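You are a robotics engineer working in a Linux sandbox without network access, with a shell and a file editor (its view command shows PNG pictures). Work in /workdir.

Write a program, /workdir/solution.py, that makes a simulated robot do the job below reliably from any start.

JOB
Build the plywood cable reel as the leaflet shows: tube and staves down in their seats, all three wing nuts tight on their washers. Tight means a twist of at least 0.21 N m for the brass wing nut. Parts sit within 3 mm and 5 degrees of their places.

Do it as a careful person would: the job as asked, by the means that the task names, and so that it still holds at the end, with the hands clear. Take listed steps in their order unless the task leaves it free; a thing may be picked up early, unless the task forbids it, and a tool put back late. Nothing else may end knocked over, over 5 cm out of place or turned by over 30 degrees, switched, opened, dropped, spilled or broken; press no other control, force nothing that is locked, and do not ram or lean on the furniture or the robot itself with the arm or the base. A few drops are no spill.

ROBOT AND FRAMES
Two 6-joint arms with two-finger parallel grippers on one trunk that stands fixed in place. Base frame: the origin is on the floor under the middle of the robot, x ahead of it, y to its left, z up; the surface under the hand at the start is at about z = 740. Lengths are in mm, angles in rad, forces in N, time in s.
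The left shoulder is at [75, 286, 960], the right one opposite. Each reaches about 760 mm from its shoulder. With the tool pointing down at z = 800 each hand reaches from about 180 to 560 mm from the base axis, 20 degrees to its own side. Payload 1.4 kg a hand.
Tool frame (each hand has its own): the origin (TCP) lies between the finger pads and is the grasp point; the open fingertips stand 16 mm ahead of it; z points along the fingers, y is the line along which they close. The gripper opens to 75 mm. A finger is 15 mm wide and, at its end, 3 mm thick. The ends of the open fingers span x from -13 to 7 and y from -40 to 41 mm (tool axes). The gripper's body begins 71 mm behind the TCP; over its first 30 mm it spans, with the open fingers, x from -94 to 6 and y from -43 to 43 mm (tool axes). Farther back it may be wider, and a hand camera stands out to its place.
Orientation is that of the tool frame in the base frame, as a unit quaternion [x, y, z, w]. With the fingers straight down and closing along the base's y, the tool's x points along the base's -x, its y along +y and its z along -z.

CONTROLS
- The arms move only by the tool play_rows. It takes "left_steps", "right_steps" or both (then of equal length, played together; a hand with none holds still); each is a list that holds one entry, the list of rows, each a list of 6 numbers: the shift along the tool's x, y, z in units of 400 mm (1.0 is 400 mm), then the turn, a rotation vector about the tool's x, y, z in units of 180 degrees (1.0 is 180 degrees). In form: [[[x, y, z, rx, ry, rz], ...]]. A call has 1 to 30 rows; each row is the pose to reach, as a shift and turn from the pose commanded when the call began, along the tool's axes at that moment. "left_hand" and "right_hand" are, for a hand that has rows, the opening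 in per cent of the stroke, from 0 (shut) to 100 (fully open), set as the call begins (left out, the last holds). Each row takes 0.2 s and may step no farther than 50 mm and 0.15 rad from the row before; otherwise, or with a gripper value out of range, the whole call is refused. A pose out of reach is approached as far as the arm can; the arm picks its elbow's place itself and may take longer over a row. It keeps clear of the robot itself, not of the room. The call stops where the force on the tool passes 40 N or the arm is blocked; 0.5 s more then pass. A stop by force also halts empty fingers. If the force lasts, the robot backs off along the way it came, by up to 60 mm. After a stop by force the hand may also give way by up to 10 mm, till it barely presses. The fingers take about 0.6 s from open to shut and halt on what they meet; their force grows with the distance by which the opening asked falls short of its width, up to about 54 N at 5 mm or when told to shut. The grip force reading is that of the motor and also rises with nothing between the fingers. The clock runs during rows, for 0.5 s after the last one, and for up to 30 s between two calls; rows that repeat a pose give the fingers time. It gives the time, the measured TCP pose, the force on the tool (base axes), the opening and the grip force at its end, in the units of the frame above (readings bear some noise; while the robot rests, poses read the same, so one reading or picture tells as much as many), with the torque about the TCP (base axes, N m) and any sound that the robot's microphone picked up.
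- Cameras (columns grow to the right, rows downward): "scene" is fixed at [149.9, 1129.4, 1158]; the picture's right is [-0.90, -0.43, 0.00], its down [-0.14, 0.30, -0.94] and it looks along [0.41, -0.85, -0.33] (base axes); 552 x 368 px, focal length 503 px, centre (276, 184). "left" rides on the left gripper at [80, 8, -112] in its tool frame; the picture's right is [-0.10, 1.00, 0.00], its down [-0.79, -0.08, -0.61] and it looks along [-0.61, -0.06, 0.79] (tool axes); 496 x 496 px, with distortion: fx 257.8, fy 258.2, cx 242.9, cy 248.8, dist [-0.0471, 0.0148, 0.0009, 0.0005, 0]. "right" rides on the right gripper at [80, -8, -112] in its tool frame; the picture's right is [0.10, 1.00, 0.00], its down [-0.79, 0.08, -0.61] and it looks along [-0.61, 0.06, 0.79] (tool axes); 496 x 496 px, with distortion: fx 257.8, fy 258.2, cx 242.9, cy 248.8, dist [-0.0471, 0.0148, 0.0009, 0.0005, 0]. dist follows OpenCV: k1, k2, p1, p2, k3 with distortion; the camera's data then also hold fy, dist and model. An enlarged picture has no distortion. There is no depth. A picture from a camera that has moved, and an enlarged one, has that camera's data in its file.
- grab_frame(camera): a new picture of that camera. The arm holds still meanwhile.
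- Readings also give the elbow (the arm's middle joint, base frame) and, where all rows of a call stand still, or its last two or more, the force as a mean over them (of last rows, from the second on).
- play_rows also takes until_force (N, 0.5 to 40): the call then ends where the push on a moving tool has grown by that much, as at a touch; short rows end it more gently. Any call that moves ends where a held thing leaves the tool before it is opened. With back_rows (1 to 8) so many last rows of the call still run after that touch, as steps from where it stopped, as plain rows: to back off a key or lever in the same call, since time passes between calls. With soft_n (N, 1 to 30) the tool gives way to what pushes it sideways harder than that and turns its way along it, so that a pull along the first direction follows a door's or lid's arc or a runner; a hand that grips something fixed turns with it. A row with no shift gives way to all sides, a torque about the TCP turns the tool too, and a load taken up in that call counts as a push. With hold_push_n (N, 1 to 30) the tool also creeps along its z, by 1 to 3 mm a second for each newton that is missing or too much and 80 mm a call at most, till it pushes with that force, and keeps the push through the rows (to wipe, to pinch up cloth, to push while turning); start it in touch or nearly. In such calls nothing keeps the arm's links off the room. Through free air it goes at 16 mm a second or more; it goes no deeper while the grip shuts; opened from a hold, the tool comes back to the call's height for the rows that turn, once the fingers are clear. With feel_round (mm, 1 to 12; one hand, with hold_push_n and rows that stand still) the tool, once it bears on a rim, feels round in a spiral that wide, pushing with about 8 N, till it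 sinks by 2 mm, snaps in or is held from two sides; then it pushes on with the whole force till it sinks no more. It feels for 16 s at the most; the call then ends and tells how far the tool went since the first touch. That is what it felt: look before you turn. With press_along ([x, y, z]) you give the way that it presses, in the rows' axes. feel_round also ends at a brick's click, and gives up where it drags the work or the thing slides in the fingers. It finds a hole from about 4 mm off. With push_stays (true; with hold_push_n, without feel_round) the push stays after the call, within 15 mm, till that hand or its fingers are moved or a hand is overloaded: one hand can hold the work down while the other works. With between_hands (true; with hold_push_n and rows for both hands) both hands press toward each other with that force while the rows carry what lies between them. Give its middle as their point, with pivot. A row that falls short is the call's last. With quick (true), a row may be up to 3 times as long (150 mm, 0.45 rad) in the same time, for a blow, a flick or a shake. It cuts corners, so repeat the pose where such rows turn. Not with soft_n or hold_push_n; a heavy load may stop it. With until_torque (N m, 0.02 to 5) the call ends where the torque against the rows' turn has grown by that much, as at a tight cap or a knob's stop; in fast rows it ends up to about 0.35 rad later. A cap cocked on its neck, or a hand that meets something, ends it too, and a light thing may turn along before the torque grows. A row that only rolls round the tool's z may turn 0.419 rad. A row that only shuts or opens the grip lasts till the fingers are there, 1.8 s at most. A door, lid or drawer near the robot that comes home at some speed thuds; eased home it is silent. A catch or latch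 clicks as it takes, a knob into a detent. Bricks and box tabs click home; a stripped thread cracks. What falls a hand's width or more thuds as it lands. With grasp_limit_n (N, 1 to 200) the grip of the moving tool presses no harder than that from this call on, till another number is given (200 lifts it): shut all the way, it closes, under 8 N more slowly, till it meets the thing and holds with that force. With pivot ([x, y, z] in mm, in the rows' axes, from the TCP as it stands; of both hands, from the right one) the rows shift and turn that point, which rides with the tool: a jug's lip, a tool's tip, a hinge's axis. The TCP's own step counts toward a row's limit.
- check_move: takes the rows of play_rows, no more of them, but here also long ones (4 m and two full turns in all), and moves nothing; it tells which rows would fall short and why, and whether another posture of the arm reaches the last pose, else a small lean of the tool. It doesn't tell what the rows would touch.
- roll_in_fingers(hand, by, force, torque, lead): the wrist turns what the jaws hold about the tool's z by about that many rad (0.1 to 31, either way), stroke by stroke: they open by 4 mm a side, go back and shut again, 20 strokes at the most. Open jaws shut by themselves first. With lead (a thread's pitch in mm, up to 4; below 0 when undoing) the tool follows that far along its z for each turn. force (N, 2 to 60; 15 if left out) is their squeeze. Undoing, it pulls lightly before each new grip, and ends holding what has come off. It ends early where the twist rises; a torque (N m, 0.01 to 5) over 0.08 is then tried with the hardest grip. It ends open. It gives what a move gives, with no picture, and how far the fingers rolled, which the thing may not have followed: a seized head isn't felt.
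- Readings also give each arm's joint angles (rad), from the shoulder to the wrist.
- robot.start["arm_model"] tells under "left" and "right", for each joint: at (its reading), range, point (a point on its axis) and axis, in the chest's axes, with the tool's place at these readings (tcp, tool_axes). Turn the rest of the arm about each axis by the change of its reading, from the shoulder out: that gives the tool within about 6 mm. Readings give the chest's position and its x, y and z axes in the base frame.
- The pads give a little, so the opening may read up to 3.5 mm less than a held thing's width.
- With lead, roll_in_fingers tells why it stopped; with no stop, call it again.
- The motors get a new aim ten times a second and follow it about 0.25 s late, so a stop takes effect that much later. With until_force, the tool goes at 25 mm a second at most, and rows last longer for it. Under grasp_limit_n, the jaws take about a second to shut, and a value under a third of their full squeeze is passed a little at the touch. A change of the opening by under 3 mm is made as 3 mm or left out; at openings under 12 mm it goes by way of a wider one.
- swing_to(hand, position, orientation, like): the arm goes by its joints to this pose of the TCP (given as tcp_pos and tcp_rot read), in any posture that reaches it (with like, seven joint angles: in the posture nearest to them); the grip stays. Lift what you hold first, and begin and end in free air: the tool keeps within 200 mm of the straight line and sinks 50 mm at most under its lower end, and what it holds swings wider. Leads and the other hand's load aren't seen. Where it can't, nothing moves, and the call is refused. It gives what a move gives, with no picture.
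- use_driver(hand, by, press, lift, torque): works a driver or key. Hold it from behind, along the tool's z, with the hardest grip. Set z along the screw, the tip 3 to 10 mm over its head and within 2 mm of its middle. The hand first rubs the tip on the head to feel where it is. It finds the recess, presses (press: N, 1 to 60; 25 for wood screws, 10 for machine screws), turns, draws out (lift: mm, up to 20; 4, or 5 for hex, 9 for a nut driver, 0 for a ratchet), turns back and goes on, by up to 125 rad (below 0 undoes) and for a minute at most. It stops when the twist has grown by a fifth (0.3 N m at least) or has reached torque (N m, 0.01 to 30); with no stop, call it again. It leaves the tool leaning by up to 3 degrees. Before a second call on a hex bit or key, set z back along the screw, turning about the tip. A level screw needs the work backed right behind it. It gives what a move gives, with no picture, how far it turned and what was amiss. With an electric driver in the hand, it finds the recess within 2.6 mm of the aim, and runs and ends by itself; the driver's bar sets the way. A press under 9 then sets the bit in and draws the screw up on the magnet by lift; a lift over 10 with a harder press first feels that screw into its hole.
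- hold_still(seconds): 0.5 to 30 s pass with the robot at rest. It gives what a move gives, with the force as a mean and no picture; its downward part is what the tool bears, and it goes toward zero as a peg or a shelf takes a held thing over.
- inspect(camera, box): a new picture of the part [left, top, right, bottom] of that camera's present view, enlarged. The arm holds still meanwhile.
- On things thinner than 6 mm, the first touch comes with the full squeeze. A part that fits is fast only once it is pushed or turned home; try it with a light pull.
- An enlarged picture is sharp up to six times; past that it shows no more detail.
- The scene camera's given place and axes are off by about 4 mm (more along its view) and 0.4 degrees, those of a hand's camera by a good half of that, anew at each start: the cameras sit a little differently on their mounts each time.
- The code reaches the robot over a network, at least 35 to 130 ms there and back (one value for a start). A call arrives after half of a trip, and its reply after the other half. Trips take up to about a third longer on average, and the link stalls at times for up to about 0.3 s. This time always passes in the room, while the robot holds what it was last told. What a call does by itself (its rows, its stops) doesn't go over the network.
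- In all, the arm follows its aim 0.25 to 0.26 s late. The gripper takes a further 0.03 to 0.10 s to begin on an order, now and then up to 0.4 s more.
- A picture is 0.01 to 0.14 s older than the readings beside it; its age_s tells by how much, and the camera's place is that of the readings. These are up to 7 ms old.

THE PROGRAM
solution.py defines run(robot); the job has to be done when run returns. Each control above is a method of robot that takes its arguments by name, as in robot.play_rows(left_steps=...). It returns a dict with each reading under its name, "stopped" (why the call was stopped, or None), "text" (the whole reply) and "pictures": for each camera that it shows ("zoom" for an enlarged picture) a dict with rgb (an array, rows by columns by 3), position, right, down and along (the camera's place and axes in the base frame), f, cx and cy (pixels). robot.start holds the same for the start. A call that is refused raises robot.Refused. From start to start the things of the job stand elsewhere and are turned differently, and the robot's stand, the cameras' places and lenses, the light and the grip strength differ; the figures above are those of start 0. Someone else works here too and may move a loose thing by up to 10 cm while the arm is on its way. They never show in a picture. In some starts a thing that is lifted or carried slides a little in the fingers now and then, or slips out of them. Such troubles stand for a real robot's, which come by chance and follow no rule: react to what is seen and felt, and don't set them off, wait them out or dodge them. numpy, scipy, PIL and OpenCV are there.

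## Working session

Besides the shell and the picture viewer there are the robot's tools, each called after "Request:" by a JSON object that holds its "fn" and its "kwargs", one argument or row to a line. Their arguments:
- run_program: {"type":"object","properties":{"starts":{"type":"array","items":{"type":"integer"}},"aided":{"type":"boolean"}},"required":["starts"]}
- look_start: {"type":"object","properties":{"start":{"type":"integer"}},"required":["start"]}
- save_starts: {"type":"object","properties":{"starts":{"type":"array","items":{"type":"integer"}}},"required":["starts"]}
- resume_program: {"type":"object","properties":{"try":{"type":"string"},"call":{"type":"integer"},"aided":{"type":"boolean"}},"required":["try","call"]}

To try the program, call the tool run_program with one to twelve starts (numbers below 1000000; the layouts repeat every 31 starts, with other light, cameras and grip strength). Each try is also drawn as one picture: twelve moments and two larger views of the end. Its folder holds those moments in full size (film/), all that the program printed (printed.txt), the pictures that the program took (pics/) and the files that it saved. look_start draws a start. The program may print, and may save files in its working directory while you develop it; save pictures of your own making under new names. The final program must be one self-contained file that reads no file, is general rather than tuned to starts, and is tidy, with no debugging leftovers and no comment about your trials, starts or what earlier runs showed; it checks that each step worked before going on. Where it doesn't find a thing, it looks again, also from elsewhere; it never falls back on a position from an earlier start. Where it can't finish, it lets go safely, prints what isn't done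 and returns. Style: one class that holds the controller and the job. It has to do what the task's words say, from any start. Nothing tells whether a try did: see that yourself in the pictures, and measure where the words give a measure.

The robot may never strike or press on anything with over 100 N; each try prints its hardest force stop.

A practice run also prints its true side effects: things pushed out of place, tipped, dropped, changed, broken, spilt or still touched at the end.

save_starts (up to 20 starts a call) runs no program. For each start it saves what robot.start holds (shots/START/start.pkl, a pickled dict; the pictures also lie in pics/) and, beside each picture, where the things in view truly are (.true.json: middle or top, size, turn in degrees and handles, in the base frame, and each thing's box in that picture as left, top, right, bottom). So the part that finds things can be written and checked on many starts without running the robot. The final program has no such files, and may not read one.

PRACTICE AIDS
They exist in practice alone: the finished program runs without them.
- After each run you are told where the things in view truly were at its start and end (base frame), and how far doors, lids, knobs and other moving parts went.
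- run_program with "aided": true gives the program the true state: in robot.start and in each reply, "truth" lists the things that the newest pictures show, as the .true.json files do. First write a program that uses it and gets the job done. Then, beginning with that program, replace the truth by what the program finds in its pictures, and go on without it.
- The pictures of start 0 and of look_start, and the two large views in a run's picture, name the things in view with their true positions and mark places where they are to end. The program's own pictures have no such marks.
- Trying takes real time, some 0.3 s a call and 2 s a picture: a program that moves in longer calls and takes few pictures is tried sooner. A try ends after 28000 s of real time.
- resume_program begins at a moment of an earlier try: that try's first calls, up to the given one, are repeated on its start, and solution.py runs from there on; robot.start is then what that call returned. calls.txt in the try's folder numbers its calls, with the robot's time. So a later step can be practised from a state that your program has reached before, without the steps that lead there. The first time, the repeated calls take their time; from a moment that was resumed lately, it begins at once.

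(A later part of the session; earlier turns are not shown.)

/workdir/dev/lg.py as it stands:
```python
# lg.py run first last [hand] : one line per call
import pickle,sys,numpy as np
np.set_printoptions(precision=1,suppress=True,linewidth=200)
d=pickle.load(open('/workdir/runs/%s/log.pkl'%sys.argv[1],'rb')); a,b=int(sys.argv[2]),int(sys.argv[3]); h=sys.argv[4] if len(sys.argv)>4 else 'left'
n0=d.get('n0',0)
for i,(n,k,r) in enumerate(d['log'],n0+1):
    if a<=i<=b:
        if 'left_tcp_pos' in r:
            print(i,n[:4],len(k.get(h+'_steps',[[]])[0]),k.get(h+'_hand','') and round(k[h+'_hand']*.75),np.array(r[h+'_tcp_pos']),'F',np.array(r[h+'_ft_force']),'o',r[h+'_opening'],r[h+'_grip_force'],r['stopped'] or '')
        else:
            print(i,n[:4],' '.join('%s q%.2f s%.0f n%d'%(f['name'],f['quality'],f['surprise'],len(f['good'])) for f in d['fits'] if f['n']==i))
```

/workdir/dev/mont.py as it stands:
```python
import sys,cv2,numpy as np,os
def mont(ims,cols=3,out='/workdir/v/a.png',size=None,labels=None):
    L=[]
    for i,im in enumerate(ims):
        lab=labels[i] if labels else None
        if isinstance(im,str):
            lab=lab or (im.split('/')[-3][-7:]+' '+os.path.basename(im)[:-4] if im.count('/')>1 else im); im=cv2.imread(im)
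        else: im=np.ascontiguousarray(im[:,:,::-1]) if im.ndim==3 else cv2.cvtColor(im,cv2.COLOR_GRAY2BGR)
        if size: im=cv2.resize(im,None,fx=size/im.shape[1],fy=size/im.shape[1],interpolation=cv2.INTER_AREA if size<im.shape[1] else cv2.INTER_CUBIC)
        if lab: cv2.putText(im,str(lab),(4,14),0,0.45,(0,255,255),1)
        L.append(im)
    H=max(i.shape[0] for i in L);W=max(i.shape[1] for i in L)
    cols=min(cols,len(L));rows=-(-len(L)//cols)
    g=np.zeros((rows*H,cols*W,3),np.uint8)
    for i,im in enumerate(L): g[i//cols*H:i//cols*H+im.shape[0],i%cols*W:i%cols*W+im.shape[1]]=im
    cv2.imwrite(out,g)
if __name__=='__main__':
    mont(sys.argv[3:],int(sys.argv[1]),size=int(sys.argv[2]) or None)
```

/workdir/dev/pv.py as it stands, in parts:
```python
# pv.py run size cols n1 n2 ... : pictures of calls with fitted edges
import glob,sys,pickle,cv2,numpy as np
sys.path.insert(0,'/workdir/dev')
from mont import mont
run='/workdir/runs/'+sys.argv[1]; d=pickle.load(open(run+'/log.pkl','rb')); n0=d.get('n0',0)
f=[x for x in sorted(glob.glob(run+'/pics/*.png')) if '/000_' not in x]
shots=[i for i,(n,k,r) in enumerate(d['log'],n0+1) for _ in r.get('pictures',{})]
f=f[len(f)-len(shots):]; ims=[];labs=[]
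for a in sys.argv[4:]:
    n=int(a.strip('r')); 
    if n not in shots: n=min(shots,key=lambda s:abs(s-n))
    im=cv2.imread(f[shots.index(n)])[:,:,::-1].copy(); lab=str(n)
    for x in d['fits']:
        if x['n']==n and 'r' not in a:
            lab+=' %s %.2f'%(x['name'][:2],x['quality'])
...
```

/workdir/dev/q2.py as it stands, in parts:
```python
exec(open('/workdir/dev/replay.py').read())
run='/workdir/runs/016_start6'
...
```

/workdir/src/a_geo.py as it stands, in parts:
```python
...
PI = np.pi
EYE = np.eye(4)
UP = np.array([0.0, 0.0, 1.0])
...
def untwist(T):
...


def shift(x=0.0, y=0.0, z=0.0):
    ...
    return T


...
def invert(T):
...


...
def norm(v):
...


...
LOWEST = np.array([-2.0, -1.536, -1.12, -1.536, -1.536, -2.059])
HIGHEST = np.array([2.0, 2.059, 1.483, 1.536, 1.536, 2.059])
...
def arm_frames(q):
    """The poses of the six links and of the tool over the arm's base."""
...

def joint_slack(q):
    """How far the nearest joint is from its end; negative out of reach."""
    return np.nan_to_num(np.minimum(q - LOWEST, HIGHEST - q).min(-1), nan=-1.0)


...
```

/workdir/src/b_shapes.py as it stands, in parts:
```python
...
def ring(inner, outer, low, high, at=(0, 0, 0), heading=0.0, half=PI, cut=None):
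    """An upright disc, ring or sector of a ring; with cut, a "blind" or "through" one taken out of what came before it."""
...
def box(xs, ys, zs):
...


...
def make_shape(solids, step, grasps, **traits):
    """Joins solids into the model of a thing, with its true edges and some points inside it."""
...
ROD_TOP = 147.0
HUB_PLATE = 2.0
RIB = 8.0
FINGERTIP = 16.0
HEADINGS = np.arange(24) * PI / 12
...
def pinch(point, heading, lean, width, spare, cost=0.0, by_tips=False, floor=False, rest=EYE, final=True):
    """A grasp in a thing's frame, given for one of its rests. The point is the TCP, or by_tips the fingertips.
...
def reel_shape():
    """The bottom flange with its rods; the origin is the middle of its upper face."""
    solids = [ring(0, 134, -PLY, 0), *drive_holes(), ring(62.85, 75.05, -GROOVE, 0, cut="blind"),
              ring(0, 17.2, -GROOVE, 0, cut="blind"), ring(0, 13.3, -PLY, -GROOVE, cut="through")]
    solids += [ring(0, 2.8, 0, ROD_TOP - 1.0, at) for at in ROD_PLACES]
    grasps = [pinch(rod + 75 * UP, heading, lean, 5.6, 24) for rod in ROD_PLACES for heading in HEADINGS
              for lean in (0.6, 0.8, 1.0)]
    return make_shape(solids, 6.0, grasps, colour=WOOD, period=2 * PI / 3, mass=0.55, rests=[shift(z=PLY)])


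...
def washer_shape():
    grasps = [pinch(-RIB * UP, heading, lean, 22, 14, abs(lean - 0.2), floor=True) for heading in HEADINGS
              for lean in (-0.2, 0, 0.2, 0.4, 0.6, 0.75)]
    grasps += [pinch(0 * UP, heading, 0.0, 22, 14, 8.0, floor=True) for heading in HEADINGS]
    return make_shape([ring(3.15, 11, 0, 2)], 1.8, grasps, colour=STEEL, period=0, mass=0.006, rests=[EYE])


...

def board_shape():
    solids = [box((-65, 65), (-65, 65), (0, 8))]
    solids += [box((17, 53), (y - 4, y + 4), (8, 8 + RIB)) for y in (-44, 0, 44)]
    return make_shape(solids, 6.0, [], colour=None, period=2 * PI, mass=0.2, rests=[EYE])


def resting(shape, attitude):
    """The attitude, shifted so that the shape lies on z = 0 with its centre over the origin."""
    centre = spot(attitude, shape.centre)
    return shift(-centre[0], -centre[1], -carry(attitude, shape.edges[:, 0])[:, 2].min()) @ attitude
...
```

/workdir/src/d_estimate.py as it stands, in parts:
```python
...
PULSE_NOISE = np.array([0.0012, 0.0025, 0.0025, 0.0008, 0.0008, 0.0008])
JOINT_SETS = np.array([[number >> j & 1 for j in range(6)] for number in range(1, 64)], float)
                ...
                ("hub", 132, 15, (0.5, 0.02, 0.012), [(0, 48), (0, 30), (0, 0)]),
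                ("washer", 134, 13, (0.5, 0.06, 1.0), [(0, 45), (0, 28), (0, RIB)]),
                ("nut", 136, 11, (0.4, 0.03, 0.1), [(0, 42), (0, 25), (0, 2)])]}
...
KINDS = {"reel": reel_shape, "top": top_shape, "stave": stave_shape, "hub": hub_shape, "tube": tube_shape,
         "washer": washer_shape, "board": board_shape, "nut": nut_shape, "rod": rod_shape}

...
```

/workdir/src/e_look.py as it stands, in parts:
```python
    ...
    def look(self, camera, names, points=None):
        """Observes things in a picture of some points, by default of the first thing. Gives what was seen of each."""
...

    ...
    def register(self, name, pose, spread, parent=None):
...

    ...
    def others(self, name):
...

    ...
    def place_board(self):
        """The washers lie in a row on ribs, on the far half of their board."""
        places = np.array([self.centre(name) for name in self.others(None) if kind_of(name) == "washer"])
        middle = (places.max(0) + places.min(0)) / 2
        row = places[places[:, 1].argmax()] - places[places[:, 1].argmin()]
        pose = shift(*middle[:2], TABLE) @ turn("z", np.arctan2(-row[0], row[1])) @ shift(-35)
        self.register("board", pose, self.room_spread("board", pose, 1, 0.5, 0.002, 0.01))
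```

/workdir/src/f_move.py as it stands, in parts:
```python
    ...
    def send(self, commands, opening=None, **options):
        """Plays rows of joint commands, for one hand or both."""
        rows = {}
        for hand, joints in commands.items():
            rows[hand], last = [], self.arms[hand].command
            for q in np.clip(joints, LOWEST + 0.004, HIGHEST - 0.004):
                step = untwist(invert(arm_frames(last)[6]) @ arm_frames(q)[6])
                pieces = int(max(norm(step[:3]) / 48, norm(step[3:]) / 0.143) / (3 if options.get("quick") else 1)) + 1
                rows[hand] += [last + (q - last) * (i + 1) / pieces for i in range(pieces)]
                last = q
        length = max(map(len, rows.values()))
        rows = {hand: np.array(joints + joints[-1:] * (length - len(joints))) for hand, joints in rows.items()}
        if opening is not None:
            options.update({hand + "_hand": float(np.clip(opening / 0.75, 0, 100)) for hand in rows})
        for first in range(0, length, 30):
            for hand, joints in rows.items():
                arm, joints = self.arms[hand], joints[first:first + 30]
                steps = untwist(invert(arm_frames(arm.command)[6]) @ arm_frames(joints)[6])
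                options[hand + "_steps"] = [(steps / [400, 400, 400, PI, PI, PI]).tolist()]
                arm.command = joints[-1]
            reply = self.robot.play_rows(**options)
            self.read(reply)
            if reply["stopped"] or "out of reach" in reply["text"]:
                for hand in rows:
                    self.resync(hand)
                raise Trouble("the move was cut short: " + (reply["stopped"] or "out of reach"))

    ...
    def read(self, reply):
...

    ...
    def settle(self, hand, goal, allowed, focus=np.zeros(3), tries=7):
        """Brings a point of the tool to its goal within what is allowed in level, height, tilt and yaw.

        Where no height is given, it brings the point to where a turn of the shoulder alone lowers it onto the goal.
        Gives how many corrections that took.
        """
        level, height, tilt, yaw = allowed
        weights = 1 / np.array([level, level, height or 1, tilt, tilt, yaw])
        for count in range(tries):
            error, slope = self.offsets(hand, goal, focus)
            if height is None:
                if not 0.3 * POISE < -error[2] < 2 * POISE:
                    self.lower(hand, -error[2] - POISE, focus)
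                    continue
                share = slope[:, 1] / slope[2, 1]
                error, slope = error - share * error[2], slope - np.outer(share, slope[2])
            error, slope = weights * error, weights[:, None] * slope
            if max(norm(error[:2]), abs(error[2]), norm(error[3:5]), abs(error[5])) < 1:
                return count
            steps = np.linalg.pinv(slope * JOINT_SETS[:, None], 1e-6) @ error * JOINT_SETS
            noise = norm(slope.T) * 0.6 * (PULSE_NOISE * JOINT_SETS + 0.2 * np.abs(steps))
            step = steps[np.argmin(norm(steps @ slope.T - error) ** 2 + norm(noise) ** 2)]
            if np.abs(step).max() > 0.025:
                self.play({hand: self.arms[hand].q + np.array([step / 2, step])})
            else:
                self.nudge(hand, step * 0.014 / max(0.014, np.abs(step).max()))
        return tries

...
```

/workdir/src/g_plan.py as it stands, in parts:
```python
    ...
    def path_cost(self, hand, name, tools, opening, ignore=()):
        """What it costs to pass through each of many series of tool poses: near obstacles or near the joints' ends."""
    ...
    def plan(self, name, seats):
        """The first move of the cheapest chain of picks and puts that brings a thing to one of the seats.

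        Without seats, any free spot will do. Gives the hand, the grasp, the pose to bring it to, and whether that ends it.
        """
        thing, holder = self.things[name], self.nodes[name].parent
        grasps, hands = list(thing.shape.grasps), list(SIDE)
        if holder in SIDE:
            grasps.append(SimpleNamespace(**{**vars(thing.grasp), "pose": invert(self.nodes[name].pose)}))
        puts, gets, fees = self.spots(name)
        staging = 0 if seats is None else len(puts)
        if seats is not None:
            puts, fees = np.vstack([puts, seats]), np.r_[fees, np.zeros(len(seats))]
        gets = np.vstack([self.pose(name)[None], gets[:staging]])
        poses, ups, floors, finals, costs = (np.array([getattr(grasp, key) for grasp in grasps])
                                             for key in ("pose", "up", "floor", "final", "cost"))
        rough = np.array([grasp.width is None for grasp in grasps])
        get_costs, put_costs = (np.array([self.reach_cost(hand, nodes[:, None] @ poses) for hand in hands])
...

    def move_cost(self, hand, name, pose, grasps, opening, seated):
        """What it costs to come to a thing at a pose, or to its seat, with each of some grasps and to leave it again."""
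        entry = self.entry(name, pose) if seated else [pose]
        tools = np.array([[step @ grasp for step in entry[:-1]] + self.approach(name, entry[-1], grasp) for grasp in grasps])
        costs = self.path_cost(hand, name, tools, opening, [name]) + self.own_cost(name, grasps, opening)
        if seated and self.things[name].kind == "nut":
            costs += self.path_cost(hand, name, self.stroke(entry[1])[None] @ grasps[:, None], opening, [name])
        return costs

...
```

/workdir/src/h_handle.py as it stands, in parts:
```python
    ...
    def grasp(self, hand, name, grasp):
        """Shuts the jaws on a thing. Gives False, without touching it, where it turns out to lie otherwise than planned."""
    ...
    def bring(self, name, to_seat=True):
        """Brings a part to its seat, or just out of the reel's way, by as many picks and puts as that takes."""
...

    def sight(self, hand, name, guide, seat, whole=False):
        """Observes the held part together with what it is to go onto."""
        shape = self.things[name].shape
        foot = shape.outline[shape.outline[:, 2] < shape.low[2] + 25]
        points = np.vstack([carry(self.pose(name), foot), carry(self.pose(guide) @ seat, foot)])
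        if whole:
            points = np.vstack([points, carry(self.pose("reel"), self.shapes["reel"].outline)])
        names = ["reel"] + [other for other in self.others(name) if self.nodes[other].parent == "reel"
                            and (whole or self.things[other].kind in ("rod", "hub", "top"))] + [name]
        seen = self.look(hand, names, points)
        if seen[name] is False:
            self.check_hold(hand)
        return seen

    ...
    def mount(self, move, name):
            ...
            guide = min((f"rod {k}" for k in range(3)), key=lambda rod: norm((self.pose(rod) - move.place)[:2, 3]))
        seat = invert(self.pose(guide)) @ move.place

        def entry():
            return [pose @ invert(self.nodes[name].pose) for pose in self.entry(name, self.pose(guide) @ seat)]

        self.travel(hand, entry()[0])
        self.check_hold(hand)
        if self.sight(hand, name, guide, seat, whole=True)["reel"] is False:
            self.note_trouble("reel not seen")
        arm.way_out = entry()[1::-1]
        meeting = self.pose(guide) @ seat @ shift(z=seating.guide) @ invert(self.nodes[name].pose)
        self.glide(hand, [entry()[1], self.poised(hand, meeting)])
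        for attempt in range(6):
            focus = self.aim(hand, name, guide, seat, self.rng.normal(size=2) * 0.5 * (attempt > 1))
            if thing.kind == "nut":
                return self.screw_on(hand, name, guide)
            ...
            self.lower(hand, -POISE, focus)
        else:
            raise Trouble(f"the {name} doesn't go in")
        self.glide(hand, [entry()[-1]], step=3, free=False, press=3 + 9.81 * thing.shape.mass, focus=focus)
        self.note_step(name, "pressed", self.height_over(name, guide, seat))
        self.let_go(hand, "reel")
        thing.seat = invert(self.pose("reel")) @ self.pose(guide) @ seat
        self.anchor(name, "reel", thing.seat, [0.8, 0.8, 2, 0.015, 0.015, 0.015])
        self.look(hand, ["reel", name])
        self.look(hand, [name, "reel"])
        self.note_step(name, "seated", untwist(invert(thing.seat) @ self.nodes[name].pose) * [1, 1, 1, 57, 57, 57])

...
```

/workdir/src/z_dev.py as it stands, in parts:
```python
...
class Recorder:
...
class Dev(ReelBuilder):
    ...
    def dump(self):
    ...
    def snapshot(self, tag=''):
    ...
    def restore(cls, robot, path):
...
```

```bash
cd /workdir; cp -r src bak/017; python3 - <<'E'
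import re
def sub(f,a,b):
    s=open(f).read(); assert a in s,(f,a); open(f,'w').write(s.replace(a,b))
sub('src/b_shapes.py','''    grasps = [pinch(-RIB * UP, heading, lean, 22, 14, abs(lean - 0.2), floor=True) for heading in HEADINGS
              for lean in (-0.2, 0, 0.2, 0.4, 0.6, 0.75)]
    grasps += [pinch(0 * UP, heading, 0.0, 22, 14, 8.0, floor=True) for heading in HEADINGS]
    return make_shape([ring(3.15, 11, 0, 2)], 1.8''','''    grasps = [pinch(-RIB * UP, heading, lean, 22, 14, 2 * abs(lean - 0.25), floor=True) for heading in HEADINGS
              for lean in (-0.2, 0, 0.2, 0.4, 0.6, 0.75)]
    grasps += [pinch(0 * UP, heading, 0.0, 22, 14, 8.0, floor=True) for heading in HEADINGS]
    return make_shape([ring(3.3, 11.5, 0, 2)], 1.8''')
sub('src/b_shapes.py','''def board_shape():
    solids = [box((-65, 65), (-65, 65), (0, 8))]
    solids += [box((17, 53), (y - 4, y + 4), (8, 8 + RIB)) for y in (-44, 0, 44)]
    return make_shape(solids, 6.0, [], colour=None, period=2 * PI, mass=0.2, rests=[EYE])
''','''def board_shape():
    return make_shape([box((-65, 65), (-65, 65), (0, BOARD))], 6.0, [], colour=None, period=2 * PI, mass=0.2, rests=[EYE])


def ribs_shape():
    """The three ribs on the board that bear the washers, with a margin."""
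    solids = [box((16, 54), (y - 6, y + 6), (0, BOARD + RIB - 0.5)) for y in (-44, 0, 44)]
    return make_shape(solids, 6.0, [], colour=None, period=2 * PI, mass=0.0, rests=[EYE])
''')
sub('src/b_shapes.py','RIB = 8.0\n','BOARD = 8.0\nRIB = 8.0\n')
sub('src/d_estimate.py','"board": board_shape,','"board": board_shape, "ribs": ribs_shape,')
sub('src/e_look.py','''0.002, 0.01))
''','''0.002, 0.01))
        self.register("ribs", EYE, np.full(6, 1e-3), "board")
''')
sub('src/g_plan.py','''    def move_cost(self, hand, name, pose, grasps, opening, seated):
        """What it costs to come to a thing at a pose, or to its seat, with each of some grasps and to leave it again."""
''','''    def move_cost(self, hand, name, pose, grasps, opening, seated):
        """What it costs to come to a thing at a pose, or to its seat, with each of some grasps and to leave it again."""
''')
sub('src/g_plan.py','''        if seated and self.things[name].kind == "nut":
''','''        if self.things[name].kind == "washer":
            costs += self.path_cost(hand, name, tools[:, -1:], 22, [name])
        if seated and self.things[name].kind == "nut":
''')
E
cat > dev/t_w.py <<'E'
def run(robot):
    b = Dev.restore(Recorder(robot), '/workdir/runs/016_start6/snap_0197.pkl')
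    b.place_board()
    try:
        for name in ['washer 0', 'washer 1', 'washer 2', 'nut 0']:
            b.bring(name); b.snapshot(name)
    except Exception:
        traceback.print_exc(limit=-3)
    finally:
        b.dump()
E
./build.sh dev/t_w.py; cat build.sh
```

```text
2107 solution.py
#!/bin/bash
# build.sh [test file]  -> dev solution.py ; build.sh final -> clean solution.py
cd /workdir
if [ "$1" = final ]; then cat src/[a-y]_*.py > solution.py; else cat src/[a-y]_*.py src/z_dev.py $1 > solution.py; fi
python3 -c "import ast;ast.parse(open('solution.py').read())" && wc -l solution.py
```

Request:
{"fn": "resume_program", "kwargs": {
  "try": "016_start6",
  "call": 197,
  "aided": true
}}

```text
start 6: the program ran to its end; ended at 339 s after 34 calls; force stops 0; side effects: rl washer2 is still touched; picture: runs/017_start6/film.png
truly, at the start (base frame, mm): bottom flange with tie rods middle [430.0, 224.0, 820.0], turned -87.0 degrees; arbor tube middle [607.0, 238.0, 808.0], turned -102.0 degrees; drum stave middle [293.0, -270.0, 803.0], turned -143.0 degrees; drum stave middle [386.0, -182.0, 803.0], turned 0.0 degrees; drum stave middle [564.0, -226.0, 803.0], turned 102.0 degrees; top flange middle [437.0, 551.0, 768.0], turned 79.0 degrees; hub plate middle [517.0, 5.0, 748.0], turned 178.0 degrees; wide washer middle [391.0, 12.0, 757.0], turned -94.0 degrees; wide washer middle [389.0, -32.0, 757.0], turned -94.0 degrees; wide washer middle [386.0, -76.0, 757.0], turned -94.0 degrees; brass wing nut middle [246.0, 22.0, 745.0], turned 11.0 degrees; brass wing nut middle [572.0, -122.0, 745.0], turned -46.0 degrees; brass wing nut middle [223.0, -126.0, 745.0], turned -115.0 degrees; hardware board middle [354.0, -30.0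, 748.0], turned -94.0 degrees; flange rest middle [457.0, 496.0, 752.0], turned -79.0 degrees
truly, at the end (base frame, mm): bottom flange with tie rods middle [430.0, 224.0, 820.0], turned -87.0 degrees; arbor tube middle [430.0, 224.0, 814.0], turned 148.0 degrees; drum stave middle [405.0, 176.0, 809.0], turned -117.0 degrees; drum stave middle [400.0, 270.0, 809.0], turned 123.0 degrees; drum stave middle [484.0, 227.0, 809.0], turned 3.0 degrees; top flange middle [430.0, 224.0, 875.0], turned 33.0 degrees; hub plate middle [430.0, 224.0, 892.0], turned 153.0 degrees; wide washer middle [391.0, 13.0, 757.0], turned -94.0 degrees; wide washer middle [408.0, 181.0, 887.0], turned -16.0 degrees; wide washer middle [478.0, 225.0, 907.0], turned 134.0 degrees; brass wing nut middle [246.0, 22.0, 745.0], turned 11.0 degrees; brass wing nut middle [572.0, -122.0, 745.0], turned -46.0 degrees; brass wing nut middle [223.0, -126.0, 745.0], turned -115.0 degrees; flange rest middle [457.0, 496.0, 752.0], turned -79.0 degrees; leaflet middle [803.0, 210.0, 873.0], turned -83.0 degrees; hardware board middle [353.0, -28.0, 748.0], turned -93.0 degrees
[197 0s] plan washer 0 l144/10 3s
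[205 300s] plan washer 0 l168/15 1s
[211 310s] washer 0 lowered -5.71
[212 310s] washer 0 pressed 7.11
[217 315s] washer 0 seated [-0.48  0.35 -0.14  0.08 -0.11 -0.  ]
[217 315s] SNAP washer 0
[217 315s] plan washer 1 l145/11 3s
[225 330s] plan washer 1 l168/17 1s
reel not seen
Traceback (most recent call last):
  File "solution.py", line 2026, in call
    r = getattr(self.real, name)(**k)
Refused: row 1 steps farther than a row can; nothing moved
```

```bash
cd /workdir; python3 dev/lg.py 017_start6 197 240 left; python3 dev/pv.py 017_start6 496 3 204 208 210 216 217 228; tail -3 runs/017_start6/calls.txt | cut -c1-400
```

```text
198 play 12 36 [388.8 -37.1 825.2] F [-7.9  8.1 -1. ] o 36.3 0.1 
199 insp washer 0 q1.00 s0 n58
200 play 9  [387.2 -39.4 778.5] F [ 0.6 -0.6  1.9] o 36.3 0.1 
201 play 2  [385.7 -39.9 779. ] F [-4.9  2.5 -0.2] o 36.3 0.0 
202 play 5  [382.1 -36.2 765.9] F [-6.4  4.8  2.7] o 36.3 0.0 
203 play 1 0.0 [382.  -36.4 765.9] F [-8.9  8.1  0.9] o 21.8 30.3 
204 play 10  [386.7 -39.  825.4] F [-0.3 -1.3 -3.4] o 21.8 29.8 
205 insp washer 0 q1.00 s6 n38
206 play 15  [408.5 178.8 944.8] F [ 8.  -2.2  1.3] o 21.8 29.7 
207 insp washer 0 q0.95 s0 n38
208 insp reel q0.41 s0 n16 top q0.72 s4 n60 hub q0.82 s1 n88 rod 1 q0.71 s1 n73 washer 0 q0.92 s0 n37
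209 play 6  [410.4 178.3 918.7] F [ 7.1 -2.5  2.4] o 21.8 29.7 
210 insp hub q1.00 s3 n27 washer 0 q0.97 s0 n37
211 play 6  [408.6 178.7 903.5] F [-6.9  1.8  2.4] o 21.8 29.6 
212 play 2  [408.8 178.9 904.1] F [ 5.  -1.7  2.5] o 21.8 30.2 
213 play 1  [408.6 178.4 904.3] F [-2.  -0.7 -0.5] o 21.8 30.2 
214 play 1 36 [406.9 178.7 904.5] F [-0.2 -0.6 -0.2] o 35.9 0.1 
215 play 9  [411.3 178.3 955.5] F [ 0.4  0.2 -3.9] o 36.3 0.0 
216 insp reel q0.42 s1 n22 washer 0 q0.90 s1 n51
217 insp washer 0 q1.00 s0 n51 reel q0.17 s0 n19
218 play 13 36 [384.  -79.7 824.4] F [-8.5  8.7  0.2] o 36.3 0.0 
219 insp washer 1 q1.00 s0 n58
220 play 9  [382.7 -80.7 778.2] F [-1.9  3.9  1.9] o 36.3 0.0 
221 play 2  [381.9 -82.3 776.7] F [-0.2  0.9 -1.9] o 36.3 0.0 
222 play 4  [380.4 -79.5 766.8] F [-5.9  5.6  2.2] o 35.9 0.2 
223 play 1 0.0 [380.8 -80.1 766.6] F [-0.3  0.2  1.6] o 21.5 29.9 
224 play 10  [384.3 -82.8 827.6] F [ 2.  -1.1 -3. ] o 21.5 30.0 
225 insp washer 1 q0.86 s4 n37
226 play 22  [476.8 231.3 940.8] F [ 6.1 -2.3  0.3] o 21.5 29.8 
227 insp washer 1 q1.00 s0 n37
228 insp reel q0.11 s0 n38 top q0.73 s4 n93 hub q0.90 s1 n120 rod 0 q0.86 s3 n72 rod 2 q0.86 s1 n69 washer 1 q0.74 s1 n39
229 play 6  [477.8 228.5 915.3] F [ 7.7 -1.7  0.7] o 21.5 30.4 
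230 insp hub q0.92 s1 n13 washer 1 q1.00 s0 n38
228 337.0 s inspect
229 339.1 s play_rows
230 339.2 s inspect
```

View /workdir/v/a.png

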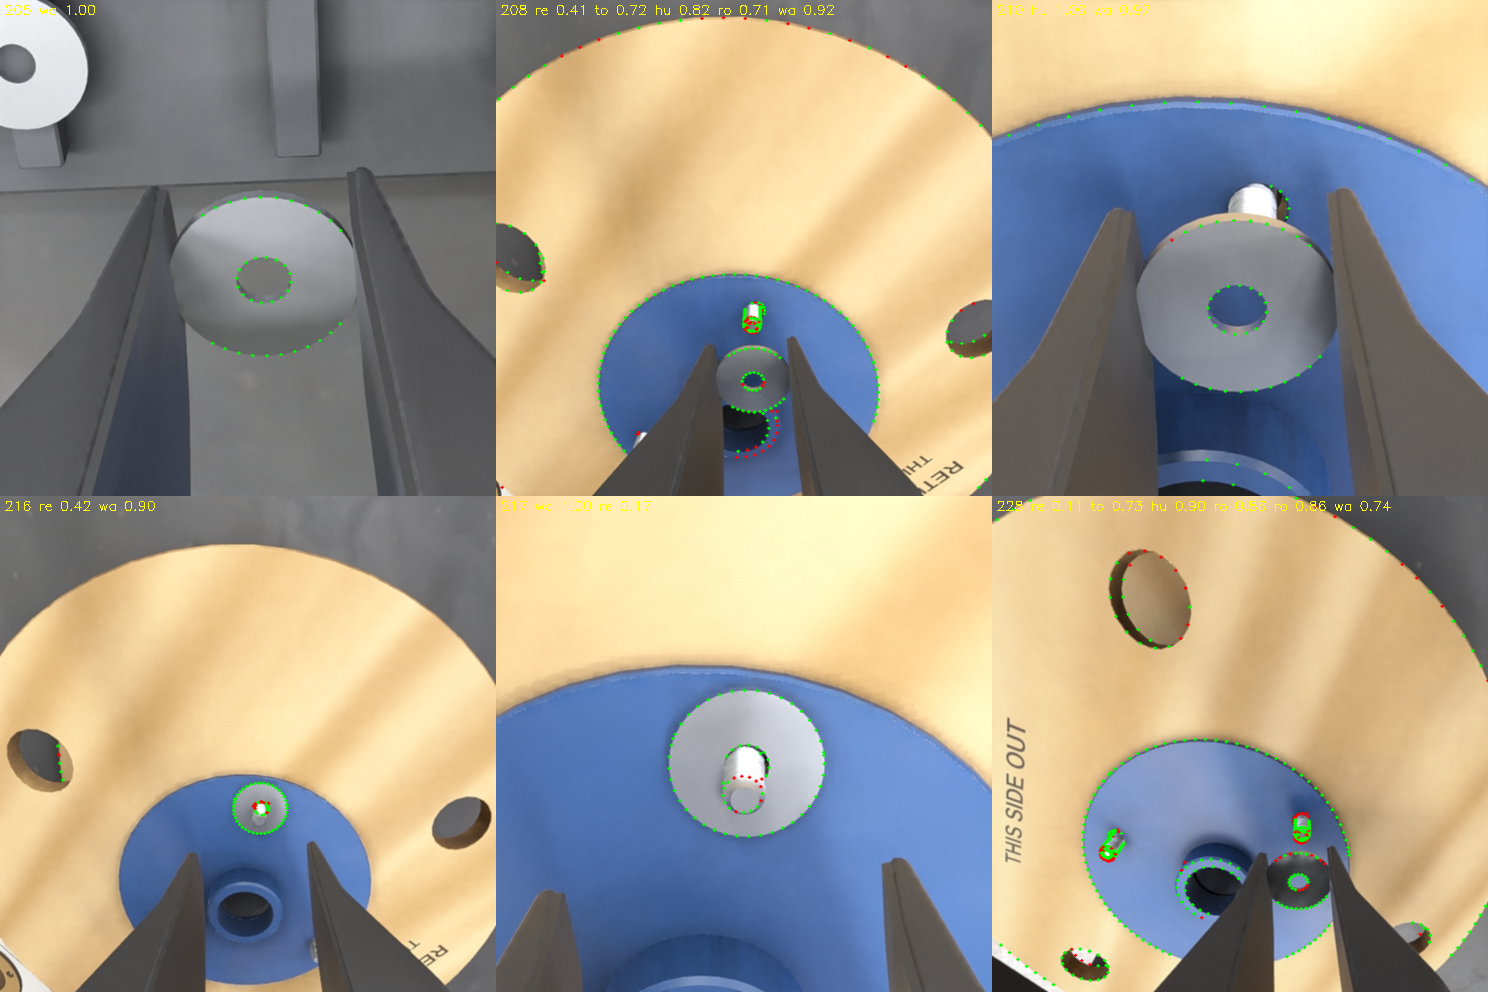

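```bash
cd /workdir; cat > dev/ed.py <<'E'
def sub(f,a,b,n=1):
    f='/workdir/src/'+f if not f.startswith(('/','src','dev')) else f
    s=open(f).read(); assert s.count(a)>=1,(f,a); assert n==0 or s.count(a)==n,(f,a,s.count(a)); open(f,'w').write(s.replace(a,b))
E
python3 - <<'E'
import sys; sys.path.insert(0,'/workdir/dev')
from ed import sub
sub('f_move.py','''            rows[hand], last = [], self.arms[hand].command
            for q in np.clip(joints, LOWEST + 0.004, HIGHEST - 0.004):
                step = untwist(invert(arm_frames(last)[6]) @ arm_frames(q)[6])
                pieces = int(max(norm(step[:3]) / 48, norm(step[3:]) / 0.143) / (3 if options.get("quick") else 1)) + 1
                rows[hand] += [last + (q - last) * (i + 1) / pieces for i in range(pieces)]
                last = q
''','''            rows[hand], last = [], self.arms[hand].command
            for q in np.clip(joints, LOWEST + 0.004, HIGHEST - 0.004):
                rows[hand] += list(subdivided(last, q, 3 if options.get("quick") else 1))
                last = q
''')
sub('a_geo.py','''def joint_slack(q):''','''def subdivided(start, end, pace):
    """The fewest even rows from one set of joints to another that keep within pace times a row's limits."""
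    for count in range(1, 200):
        rows = np.linspace(start, end, count + 1)
        tools = arm_frames(rows)[6]
        steps = untwist(invert(tools[:-1]) @ tools[1:])
        if max(norm(steps[:, :3]).max() / 48, norm(steps[:, 3:]).max() / 0.146) < pace:
            break
    return rows[1:]


def joint_slack(q):''')
sub('f_move.py','''            steps = np.linalg.pinv(slope * JOINT_SETS[:, None], 1e-6) @ error * JOINT_SETS
            noise = norm(slope.T) * 0.6 * (PULSE_NOISE * JOINT_SETS + 0.2 * np.abs(steps))
            step = steps[np.argmin(norm(steps @ slope.T - error) ** 2 + norm(noise) ** 2)]
''','''            steps = np.linalg.pinv(slope * JOINT_SETS[:, None], 1e-6) @ error * JOINT_SETS
            noise = norm(slope.T) * 0.6 * (PULSE_NOISE * JOINT_SETS + 0.2 * np.abs(steps))
            step = steps[np.argmin(norm(steps @ slope.T - error) ** 2 + norm(noise) ** 2 + norm(steps / 0.04) ** 2)]
''')
sub('b_shapes.py','ring(0, 2.8, 0, ROD_TOP - 1.0, at)','ring(0, 2.8, 0, ROD_TOP - 22, at)')
sub('h_handle.py','''        names = ["reel"] + [other for other in self.others(name) if self.nodes[other].parent == "reel"
                            and (whole or self.things[other].kind in ("rod", "hub", "top"))] + [name]
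        seen = self.look(hand, names, points)
''','''        names = [other for other in self.others(name) if self.nodes[other].parent == "reel"
                 and (whole or self.things[other].kind in ("rod", "hub", "top"))]
        seen = self.look(hand, [self.cover()] + [other for other in names if other != self.cover()] + [name], points)
''')
sub('h_handle.py','''    def sight(self,''','''    def cover(self):
        """The flange that shows from above."""
        return "reel" if self.things["top"].seat is None else "top"

    def sight(self,''')
sub('h_handle.py','''whole=True)["reel"] is False''','''whole=True)[self.cover()] is False''')
sub('h_handle.py','''        self.look(hand, ["reel", name])
        self.look(hand, [name, "reel"])
''','''        self.look(hand, [self.cover(), name])
        self.look(hand, [name, self.cover()])
''')
E
cat > dev/t_w.py <<'E'
def run(robot):
    b = Dev.restore(Recorder(robot), '/workdir/runs/017_start6/snap_0217.pkl')
    try:
        for name in ['washer 1', 'washer 2', 'nut 0']:
            b.bring(name); b.snapshot(name)
    except Exception:
        traceback.print_exc(limit=-3)
    finally:
        b.dump()
E
./build.sh dev/t_w.py
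```

```text
2119 solution.py
```

Request:
{"fn": "resume_program", "kwargs": {
  "try": "017_start6",
  "call": 217,
  "aided": true
}}

```text
start 6: the program ran to its end; ended at 428 s after 63 calls; force stops 0; side effects: rl nut1 is still touched; picture: runs/018_start6/film.png
truly, at the start (base frame, mm): bottom flange with tie rods middle [430.0, 224.0, 820.0], turned -87.0 degrees; arbor tube middle [607.0, 238.0, 808.0], turned -102.0 degrees; drum stave middle [293.0, -270.0, 803.0], turned -143.0 degrees; drum stave middle [386.0, -182.0, 803.0], turned 0.0 degrees; drum stave middle [564.0, -226.0, 803.0], turned 102.0 degrees; top flange middle [437.0, 551.0, 768.0], turned 79.0 degrees; hub plate middle [517.0, 5.0, 748.0], turned 178.0 degrees; wide washer middle [391.0, 12.0, 757.0], turned -94.0 degrees; wide washer middle [389.0, -32.0, 757.0], turned -94.0 degrees; wide washer middle [386.0, -76.0, 757.0], turned -94.0 degrees; brass wing nut middle [246.0, 22.0, 745.0], turned 11.0 degrees; brass wing nut middle [572.0, -122.0, 745.0], turned -46.0 degrees; brass wing nut middle [223.0, -126.0, 745.0], turned -115.0 degrees; hardware board middle [354.0, -30.0, 748.0], turned -94.0 degrees; flange rest middle [457.0, 496.0, 752.0], turned -79.0 degrees
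truly, at the end (base frame, mm): bottom flange with tie rods middle [430.0, 224.0, 820.0], turned -87.0 degrees; arbor tube middle [430.0, 224.0, 814.0], turned 148.0 degrees; drum stave middle [405.0, 176.0, 809.0], turned -117.0 degrees; drum stave middle [400.0, 270.0, 809.0], turned 123.0 degrees; top flange middle [430.0, 224.0, 875.0], turned 33.0 degrees; hub plate middle [430.0, 224.0, 892.0], turned 153.0 degrees; wide washer middle [477.0, 226.0, 887.0], turned 149.0 degrees; wide washer middle [408.0, 181.0, 887.0], turned -16.0 degrees; wide washer middle [404.0, 265.0, 887.0], turned -15.0 degrees; brass wing nut middle [246.0, 22.0, 745.0], turned 11.0 degrees; brass wing nut middle [565.0, -130.0, 793.0], turned -69.0 degrees; brass wing nut middle [223.0, -126.0, 745.0], turned -115.0 degrees; hardware board middle [353.0, -28.0, 748.0], turned -93.0 degrees; flange rest middle [457.0, 496.0, 752.0], turned -79.0 degrees; leaflet middle [803.0, 210.0, 873.0], turned -83.0 degrees
[217 0s] plan washer 1 l145/11 3s
[225 330s] plan washer 1 l168/16 1s
[243 349s] washer 1 lowered -5.26
[244 351s] washer 1 pressed 7.59
[249 355s] washer 1 seated [ 0.36  0.05 -0.13  0.04  0.13  0.01]
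[249 355s] SNAP washer 1
[249 355s] plan washer 2 l144/10 2s
[256 370s] plan washer 2 l168/16 0s
[265 384s] washer 2 lowered -6.05
[266 385s] washer 2 pressed 6.96
[271 389s] washer 2 seated [ 0.19 -0.27  0.54 -0.09  0.03  0.  ]
[271 389s] SNAP washer 2
[271 389s] plan nut 0 r52/47 r2/21 l1/5 17s
no way to move the nut 0
no way to move the nut 0
no way to move the nut 0
no way to move the nut 0
no way to move the nut 0
no way to move the nut 0
no way to move the nut 0
no way to move the nut 0
Traceback (most recent call last):
  File "solution.py", line 2115, in run
    b.bring(name); b.snapshot(name)
    ~~~~~~~^^^^^^
  File "solution.py", line 1792, in bring
    raise Trouble(f"the {name} could not be brought to its place")
<run_path>.Trouble: the nut 0 could not be brought to its place
```

```bash
cd /workdir; python3 dev/lg.py 018_start6 226 245 left;  python3 dev/lg.py 018_start6 271 285 right; python3 dev/pv.py 018_start6 496 3 230 236 242 273r 274 280
```

```text
226 play 15  [405.7 264.4 942.2] F [ 6.3 -0.3  1.8] o 21.5 29.9 
227 insp washer 1 q0.97 s0 n37
228 insp top q0.88 s4 n67 hub q0.86 s5 n153 washer 0 q1.00 s1 n48 rod 0 q0.72 s0 n68 rod 1 q0.80 s0 n66 rod 2 q0.67 s0 n69 washer 1 q0.76 s1 n37
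229 play 6  [406.9 264.5 918.3] F [ 7.1 -0.1  1.1] o 21.5 29.9 
230 insp hub q0.89 s1 n19 washer 1 q0.95 s0 n37
231 play 2  [407.6 263.9 918.2] F [ 0.8 -1.6 -1.6] o 21.5 30.0 
232 play 2  [407.1 263.4 918.1] F [-2.1 -0.9 -1.4] o 21.5 29.6 
233 insp hub q0.83 s1 n18 washer 1 q1.00 s0 n37
234 play 2  [407.9 263.4 918.3] F [ 2.1 -1.2 -1.3] o 21.5 30.2 
235 play 2  [405.7 263.6 918. ] F [-2.7 -0.7 -1.2] o 21.5 29.6 
236 play 2  [406.1 263.8 918. ] F [-2.5  0.1 -1.8] o 21.5 30.0 
237 insp hub q0.84 s2 n19 washer 1 q0.92 s0 n38
238 play 2  [408.1 264.4 918.3] F [ 1.2 -0.8 -0.4] o 21.5 30.2 
239 play 2  [405.6 264.2 918.3] F [-2.9 -0.6 -2.4] o 21.5 29.6 
240 play 2  [407.  264.2 918.2] F [-0.8  0.2 -1. ] o 21.5 29.9 
241 insp hub q0.89 s1 n19 washer 1 q0.95 s0 n37
242 play 2  [407.1 264.1 918.4] F [ 0.7 -0.2 -0.6] o 21.5 29.5 
243 play 7  [406.2 264.2 903.4] F [-4.   0.3  3.2] o 21.5 30.3 
244 play 3  [406.1 263.4 903.8] F [ 6.  -0.1  2.5] o 21.5 29.5 
245 play 1  [406.3 263.3 904. ] F [ 0.8 -0.7  0.7] o 21.5 29.8 
271 insp washer 2 q1.00 s1 n49
272 play 0  [ 261.4 -439.3  999.6] F [ 0.4 -0.2  1. ] o 29.2 0.1 
273 play 22 50 [ 578.1 -140.1  808.7] F [-13.7  -2.3   0.3] o 50.3 0.1 
274 insp nut 0 q0.96 s2 n108
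275 play 9  [ 570.2 -124.4  761.9] F [2.4 0.1 2.7] o 50.3 0.2 
276 play 3  [ 572.7 -124.5  770.3] F [ 9.7  1.1 -2.7] o 50.3 0.0 
277 play 2  [ 575.5 -123.9  770. ] F [1.2 0.1 0. ] o 50.3 0.1 
278 play 5  [ 570.  -125.7  757.5] F [-10.9  -2.    4.3] o 50.3 0.2 
279 play 1 0.0 [ 570.2 -125.4  758.4] F [-11.4  -1.2   3.8] o 11.1 27.2 
280 play 10  [ 569.1 -140.   807.7] F [-0.2  0.7 -3.4] o 11.1 27.0 
```

View /workdir/v/a.png

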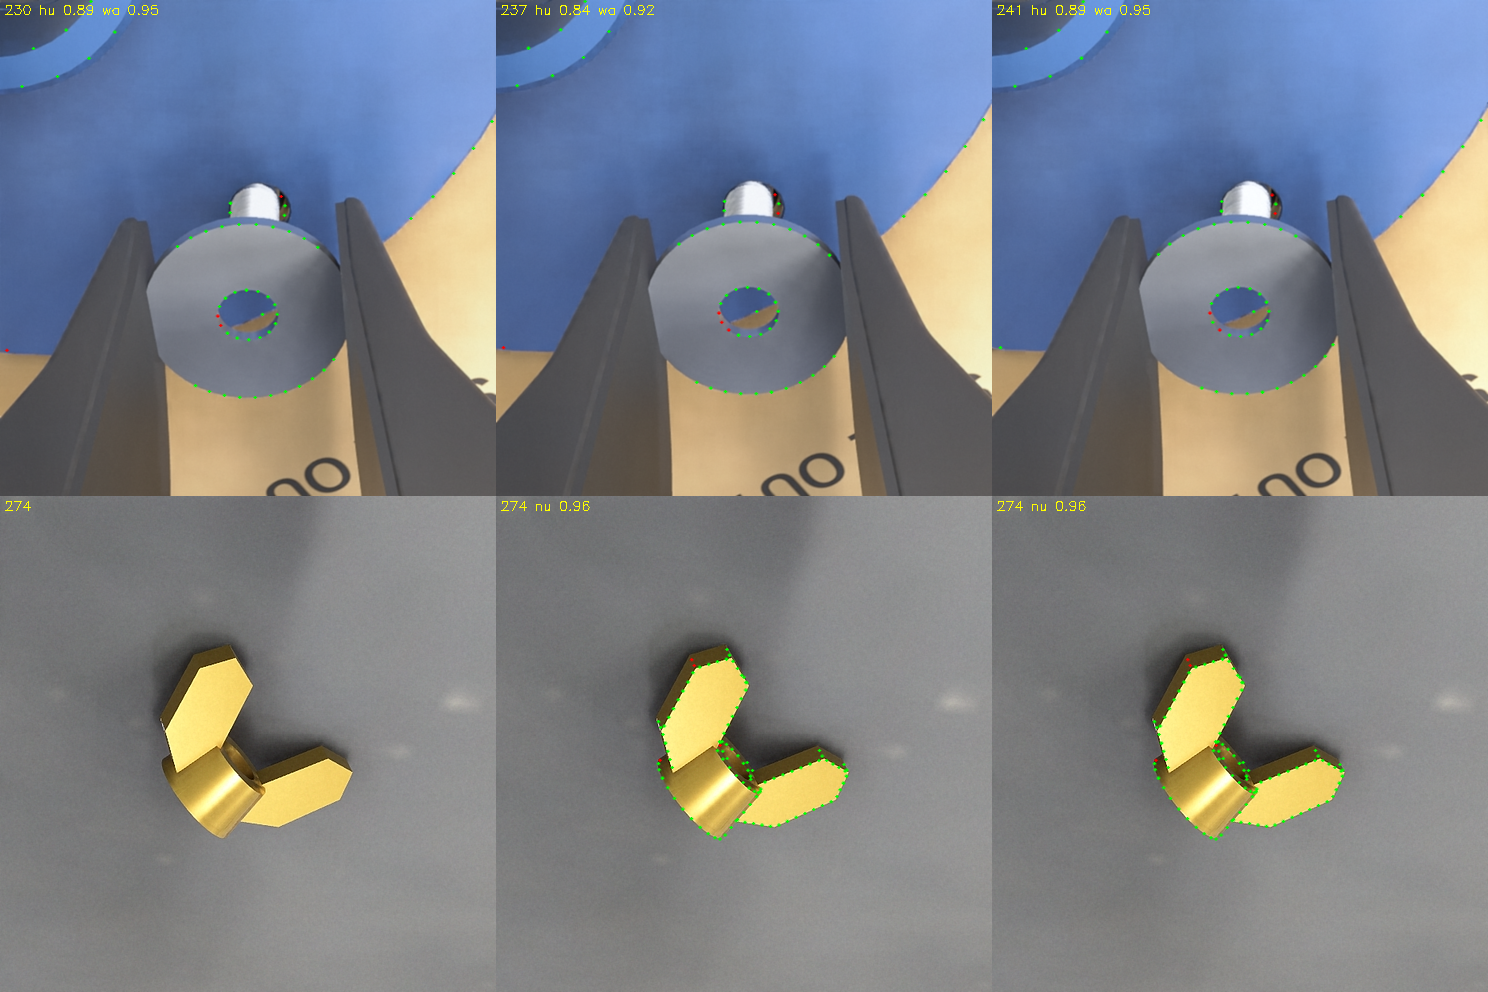

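```bash
cd /workdir; python3 - <<'E'
import sys; sys.path.insert(0,'/workdir/dev')
from ed import sub
sub('d_estimate.py','("washer", 134, 13, (0.5, 0.06, 1.0)','("washer", 134, 13, (0.8, 0.06, 1.0)')
sub('g_plan.py','''            grasps.append(SimpleNamespace(**{**vars(thing.grasp), "pose": invert(self.nodes[name].pose)}))
''','''            pose = shift(*thing.grasp.floor * 2 * thing.grasp.up) @ invert(self.nodes[name].pose)
            grasps.append(SimpleNamespace(**{**vars(thing.grasp), "pose": pose}))
''')
E
cat > dev/t_w.py <<'E'
def run(robot):
    b = Dev.restore(Recorder(robot), '/workdir/runs/018_start6/snap_0271.pkl')
    try:
        for name in ['nut 0']:
            b.bring(name); b.snapshot(name)
    except Exception:
        traceback.print_exc(limit=-3)
    finally:
        b.dump()
E
./build.sh dev/t_w.py
```

```text
2120 solution.py
```

Request:
{"fn": "resume_program", "kwargs": {
  "try": "018_start6",
  "call": 271,
  "aided": true
}}

```text
start 6: the program ran to its end; ended at 543 s after 61 calls; force stops 0; side effects: rl nut1 is still touched; picture: runs/019_start6/film.png
truly, at the start (base frame, mm): bottom flange with tie rods middle [430.0, 224.0, 820.0], turned -87.0 degrees; arbor tube middle [607.0, 238.0, 808.0], turned -102.0 degrees; drum stave middle [293.0, -270.0, 803.0], turned -143.0 degrees; drum stave middle [386.0, -182.0, 803.0], turned 0.0 degrees; drum stave middle [564.0, -226.0, 803.0], turned 102.0 degrees; top flange middle [437.0, 551.0, 768.0], turned 79.0 degrees; hub plate middle [517.0, 5.0, 748.0], turned 178.0 degrees; wide washer middle [391.0, 12.0, 757.0], turned -94.0 degrees; wide washer middle [389.0, -32.0, 757.0], turned -94.0 degrees; wide washer middle [386.0, -76.0, 757.0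], turned -94.0 degrees; brass wing nut middle [246.0, 22.0, 745.0], turned 11.0 degrees; brass wing nut middle [572.0, -122.0, 745.0], turned -46.0 degrees; brass wing nut middle [223.0, -126.0, 745.0], turned -115.0 degrees; hardware board middle [354.0, -30.0, 748.0], turned -94.0 degrees; flange rest middle [457.0, 496.0, 752.0], turned -79.0 degrees
truly, at the end (base frame, mm): bottom flange with tie rods middle [430.0, 224.0, 820.0], turned -87.0 degrees; arbor tube middle [430.0, 224.0, 814.0], turned 148.0 degrees; drum stave middle [405.0, 176.0, 809.0], turned -117.0 degrees; drum stave middle [400.0, 270.0, 809.0], turned 123.0 degrees; drum stave middle [484.0, 227.0, 809.0], turned 3.0 degrees; top flange middle [430.0, 224.0, 875.0], turned 33.0 degrees; hub plate middle [430.0, 224.0, 892.0], turned 153.0 degrees; wide washer middle [477.0, 227.0, 887.0], turned 149.0 degrees; wide washer middle [408.0, 181.0, 887.0], turned -16.0 degrees; wide washer middle [404.0, 265.0, 887.0], turned -15.0 degrees; brass wing nut middle [246.0, 22.0, 745.0], turned 11.0 degrees; brass wing nut middle [404.0, 265.0, 902.0], turned 60.0 degrees; brass wing nut middle [223.0, -126.0, 745.0], turned -115.0 degrees; flange rest middle [457.0, 496.0, 752.0], turned -79.0 degrees; hardware board middle [353.0, -28.0, 748.0], turned -93.0 degrees; leaflet middle [803.0, 210.0, 873.0], turned -83.0 degrees
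[271 0s] plan nut 0 r52/47 r2/21 l1/5 18s
[279 428s] plan nut 0 r226/44 r2/21 l1/5 9s
[290 456s] plan nut 0 r2/20 l1/5 6s
[297 477s] plan nut 0 r226/17 l1/5 6s
[305 498s] plan nut 0 l1/5 1s
[313 518s] plan nut 0 l226/1 1s
[327 535s] lowered [-0.28 -1.07 -2.41  0.   -0.    1.83]
[328 535s] seen [-1.11 -0.   -2.72 -0.01 -0.03  1.84]
[329 542s] turned 3.64 [ 1.56 -0.09 -4.57 -0.    0.   -1.65]
[330 542s] seen [ 0.02  0.1  -5.06  0.01  0.   -1.62]
[331 543s] pulled [ 0.39 -1.57 -4.37  0.   -0.01 -1.63]
[332 543s] SNAP first
[332 543s] SNAP nut 0
```

```bash
cd /workdir; python3 dev/lg.py 019_start6 290 306 right; python3 dev/lg.py 019_start6 306 332 left; python3 dev/pv.py 019_start6 496 3 297 300 308 313 328 330
```

```text
290 grab nut 0 q0.82 s1 n108
291 play 15 47 [513.5 -94.1 809.4] F [-10.2  -5.8   0.3] o 47.0 0.0 
292 insp nut 0 q0.87 s7 n118
293 play 9  [514.3 -88.4 764. ] F [-1.3 -1.8  2.3] o 47.0 0.1 
294 play 5  [511.4 -90.7 755.6] F [-8.4 -5.4  3.3] o 47.0 0.0 
295 play 1 0.0 [513.5 -89.8 755.4] F [-5.8 -4.   3.8] o 31.8 28.4 
296 play 10  [512.2 -91.2 807.5] F [ 0.9 -0.3 -4.2] o 31.8 29.3 
297 insp nut 0 q0.77 s3 n91
298 play 21  [318.8 247.5 953. ] F [1.8 1.2 4.5] o 31.8 28.9 
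299 insp nut 0 q0.51 s0 n76
300 play 9  [338.5 275.7 922.5] F [-3.5 -7.1  2.5] o 31.8 29.3 
301 play 2  [345.4 273.8 926.4] F [1.6 0.1 0.3] o 31.8 29.1 
302 play 5  [345.1 272.8 909.4] F [-2.5 -3.9  3.3] o 31.8 29.5 
303 play 1  [345.4 272.4 910.1] F [ 0.4 -0.2  0.2] o 31.8 29.1 
304 play 1 47 [345.4 272.4 910.2] F [-0.3 -1.5  0.6] o 46.6 0.0 
305 play 9  [323.6 247.  946.7] F [ 3.5  6.6 -3.8] o 46.6 0.1 
306 play 26  [ 266.8 -441.5 1001.4] F [ 0.5  1.5 -3.3] o 46.6 0.0 
306 play 0  [264.3 442.6 999.9] F [1.4 1.3 0.1] o 36.3 0.1 
307 play 15 32 [338.5 281.3 953.1] F [0.6 1.4 3.1] o 31.1 0.0 
308 insp nut 0 q0.60 s2 n128
309 play 9  [348.6 274.  910.1] F [0.1 0.4 3.8] o 31.1 0.1 
310 play 5  [347.5 274.6 901.5] F [-5.8  0.6  3.5] o 31.1 0.1 
311 play 1 0.0 [349.5 276.4 901.4] F [-3.2  1.1  4. ] o 12.2 26.8 
312 play 10  [344.6 279.2 953.3] F [-0.5 -1.4 -3.4] o 12.2 26.1 
313 insp nut 0 q0.67 s9 n100
314 play 22  [405.7 264.1 949.4] F [-7.9  2.9 -2.4] o 12.2 25.9 
315 insp nut 0 q0.64 s0 n101
316 insp top q0.90 s7 n79 hub q0.90 s10 n134 washer 0 q0.97 s0 n36 washer 1 q0.96 s1 n47 washer 2 q0.90 s1 n52 rod 0 q0.48 s0 n64 rod 1 q0.77 s0 n66 rod 2 q0.69 s0 n65 nut 0 q0.76 s0 n103
317 play 6  [405.3 261.3 922.2] F [5.6 0.4 1.6] o 12.2 26.1 
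318 insp hub q0.94 s4 n16 rod 0 q0.71 s0 n28 nut 0 q0.61 s0 n101
319 play 2  [407.4 262.1 921.9] F [ 2.   0.4 -0.3] o 12.2 26.3 
320 play 2  [404.9 262.9 921.8] F [-2.  -1.  -1.4] o 12.2 25.8 
321 play 2  [405.3 263.  921.9] F [ 0.3 -0.3 -1.3] o 12.2 25.6 
322 play 2  [405.7 262.9 921.8] F [1.5 0.3 0.3] o 12.2 26.5 
323 insp hub q0.94 s1 n16 rod 0 q0.78 s0 n32 nut 0 q0.62 s0 n101
324 play 2  [406.9 263.3 921.9] F [ 0.3 -0.4 -0.5] o 12.2 26.5 
325 play 2  [406.1 263.7 921.8] F [-1.7  0.  -1. ] o 12.2 26.4 
326 insp hub q0.93 s1 n15 rod 0 q0.69 s0 n32 nut 0 q0.61 s0 n101
327 play 4  [405.7 263.  913. ] F [-1.4 -0.3  0.8] o 12.2 26.1 
328 insp nut 0 q0.62 s0 n101
329 play 29  [402.9 267.1 910.6] F [-5.9  0.3 -0.5] o 12.2 30.0 
330 insp nut 0 q0.68 s1 n101
331 play 2  [403.6 266.8 911.7] F [ 2.4  0.2 -3.8] o 12.2 29.8 
332 insp nut 0 q0.69 s0 n100
```

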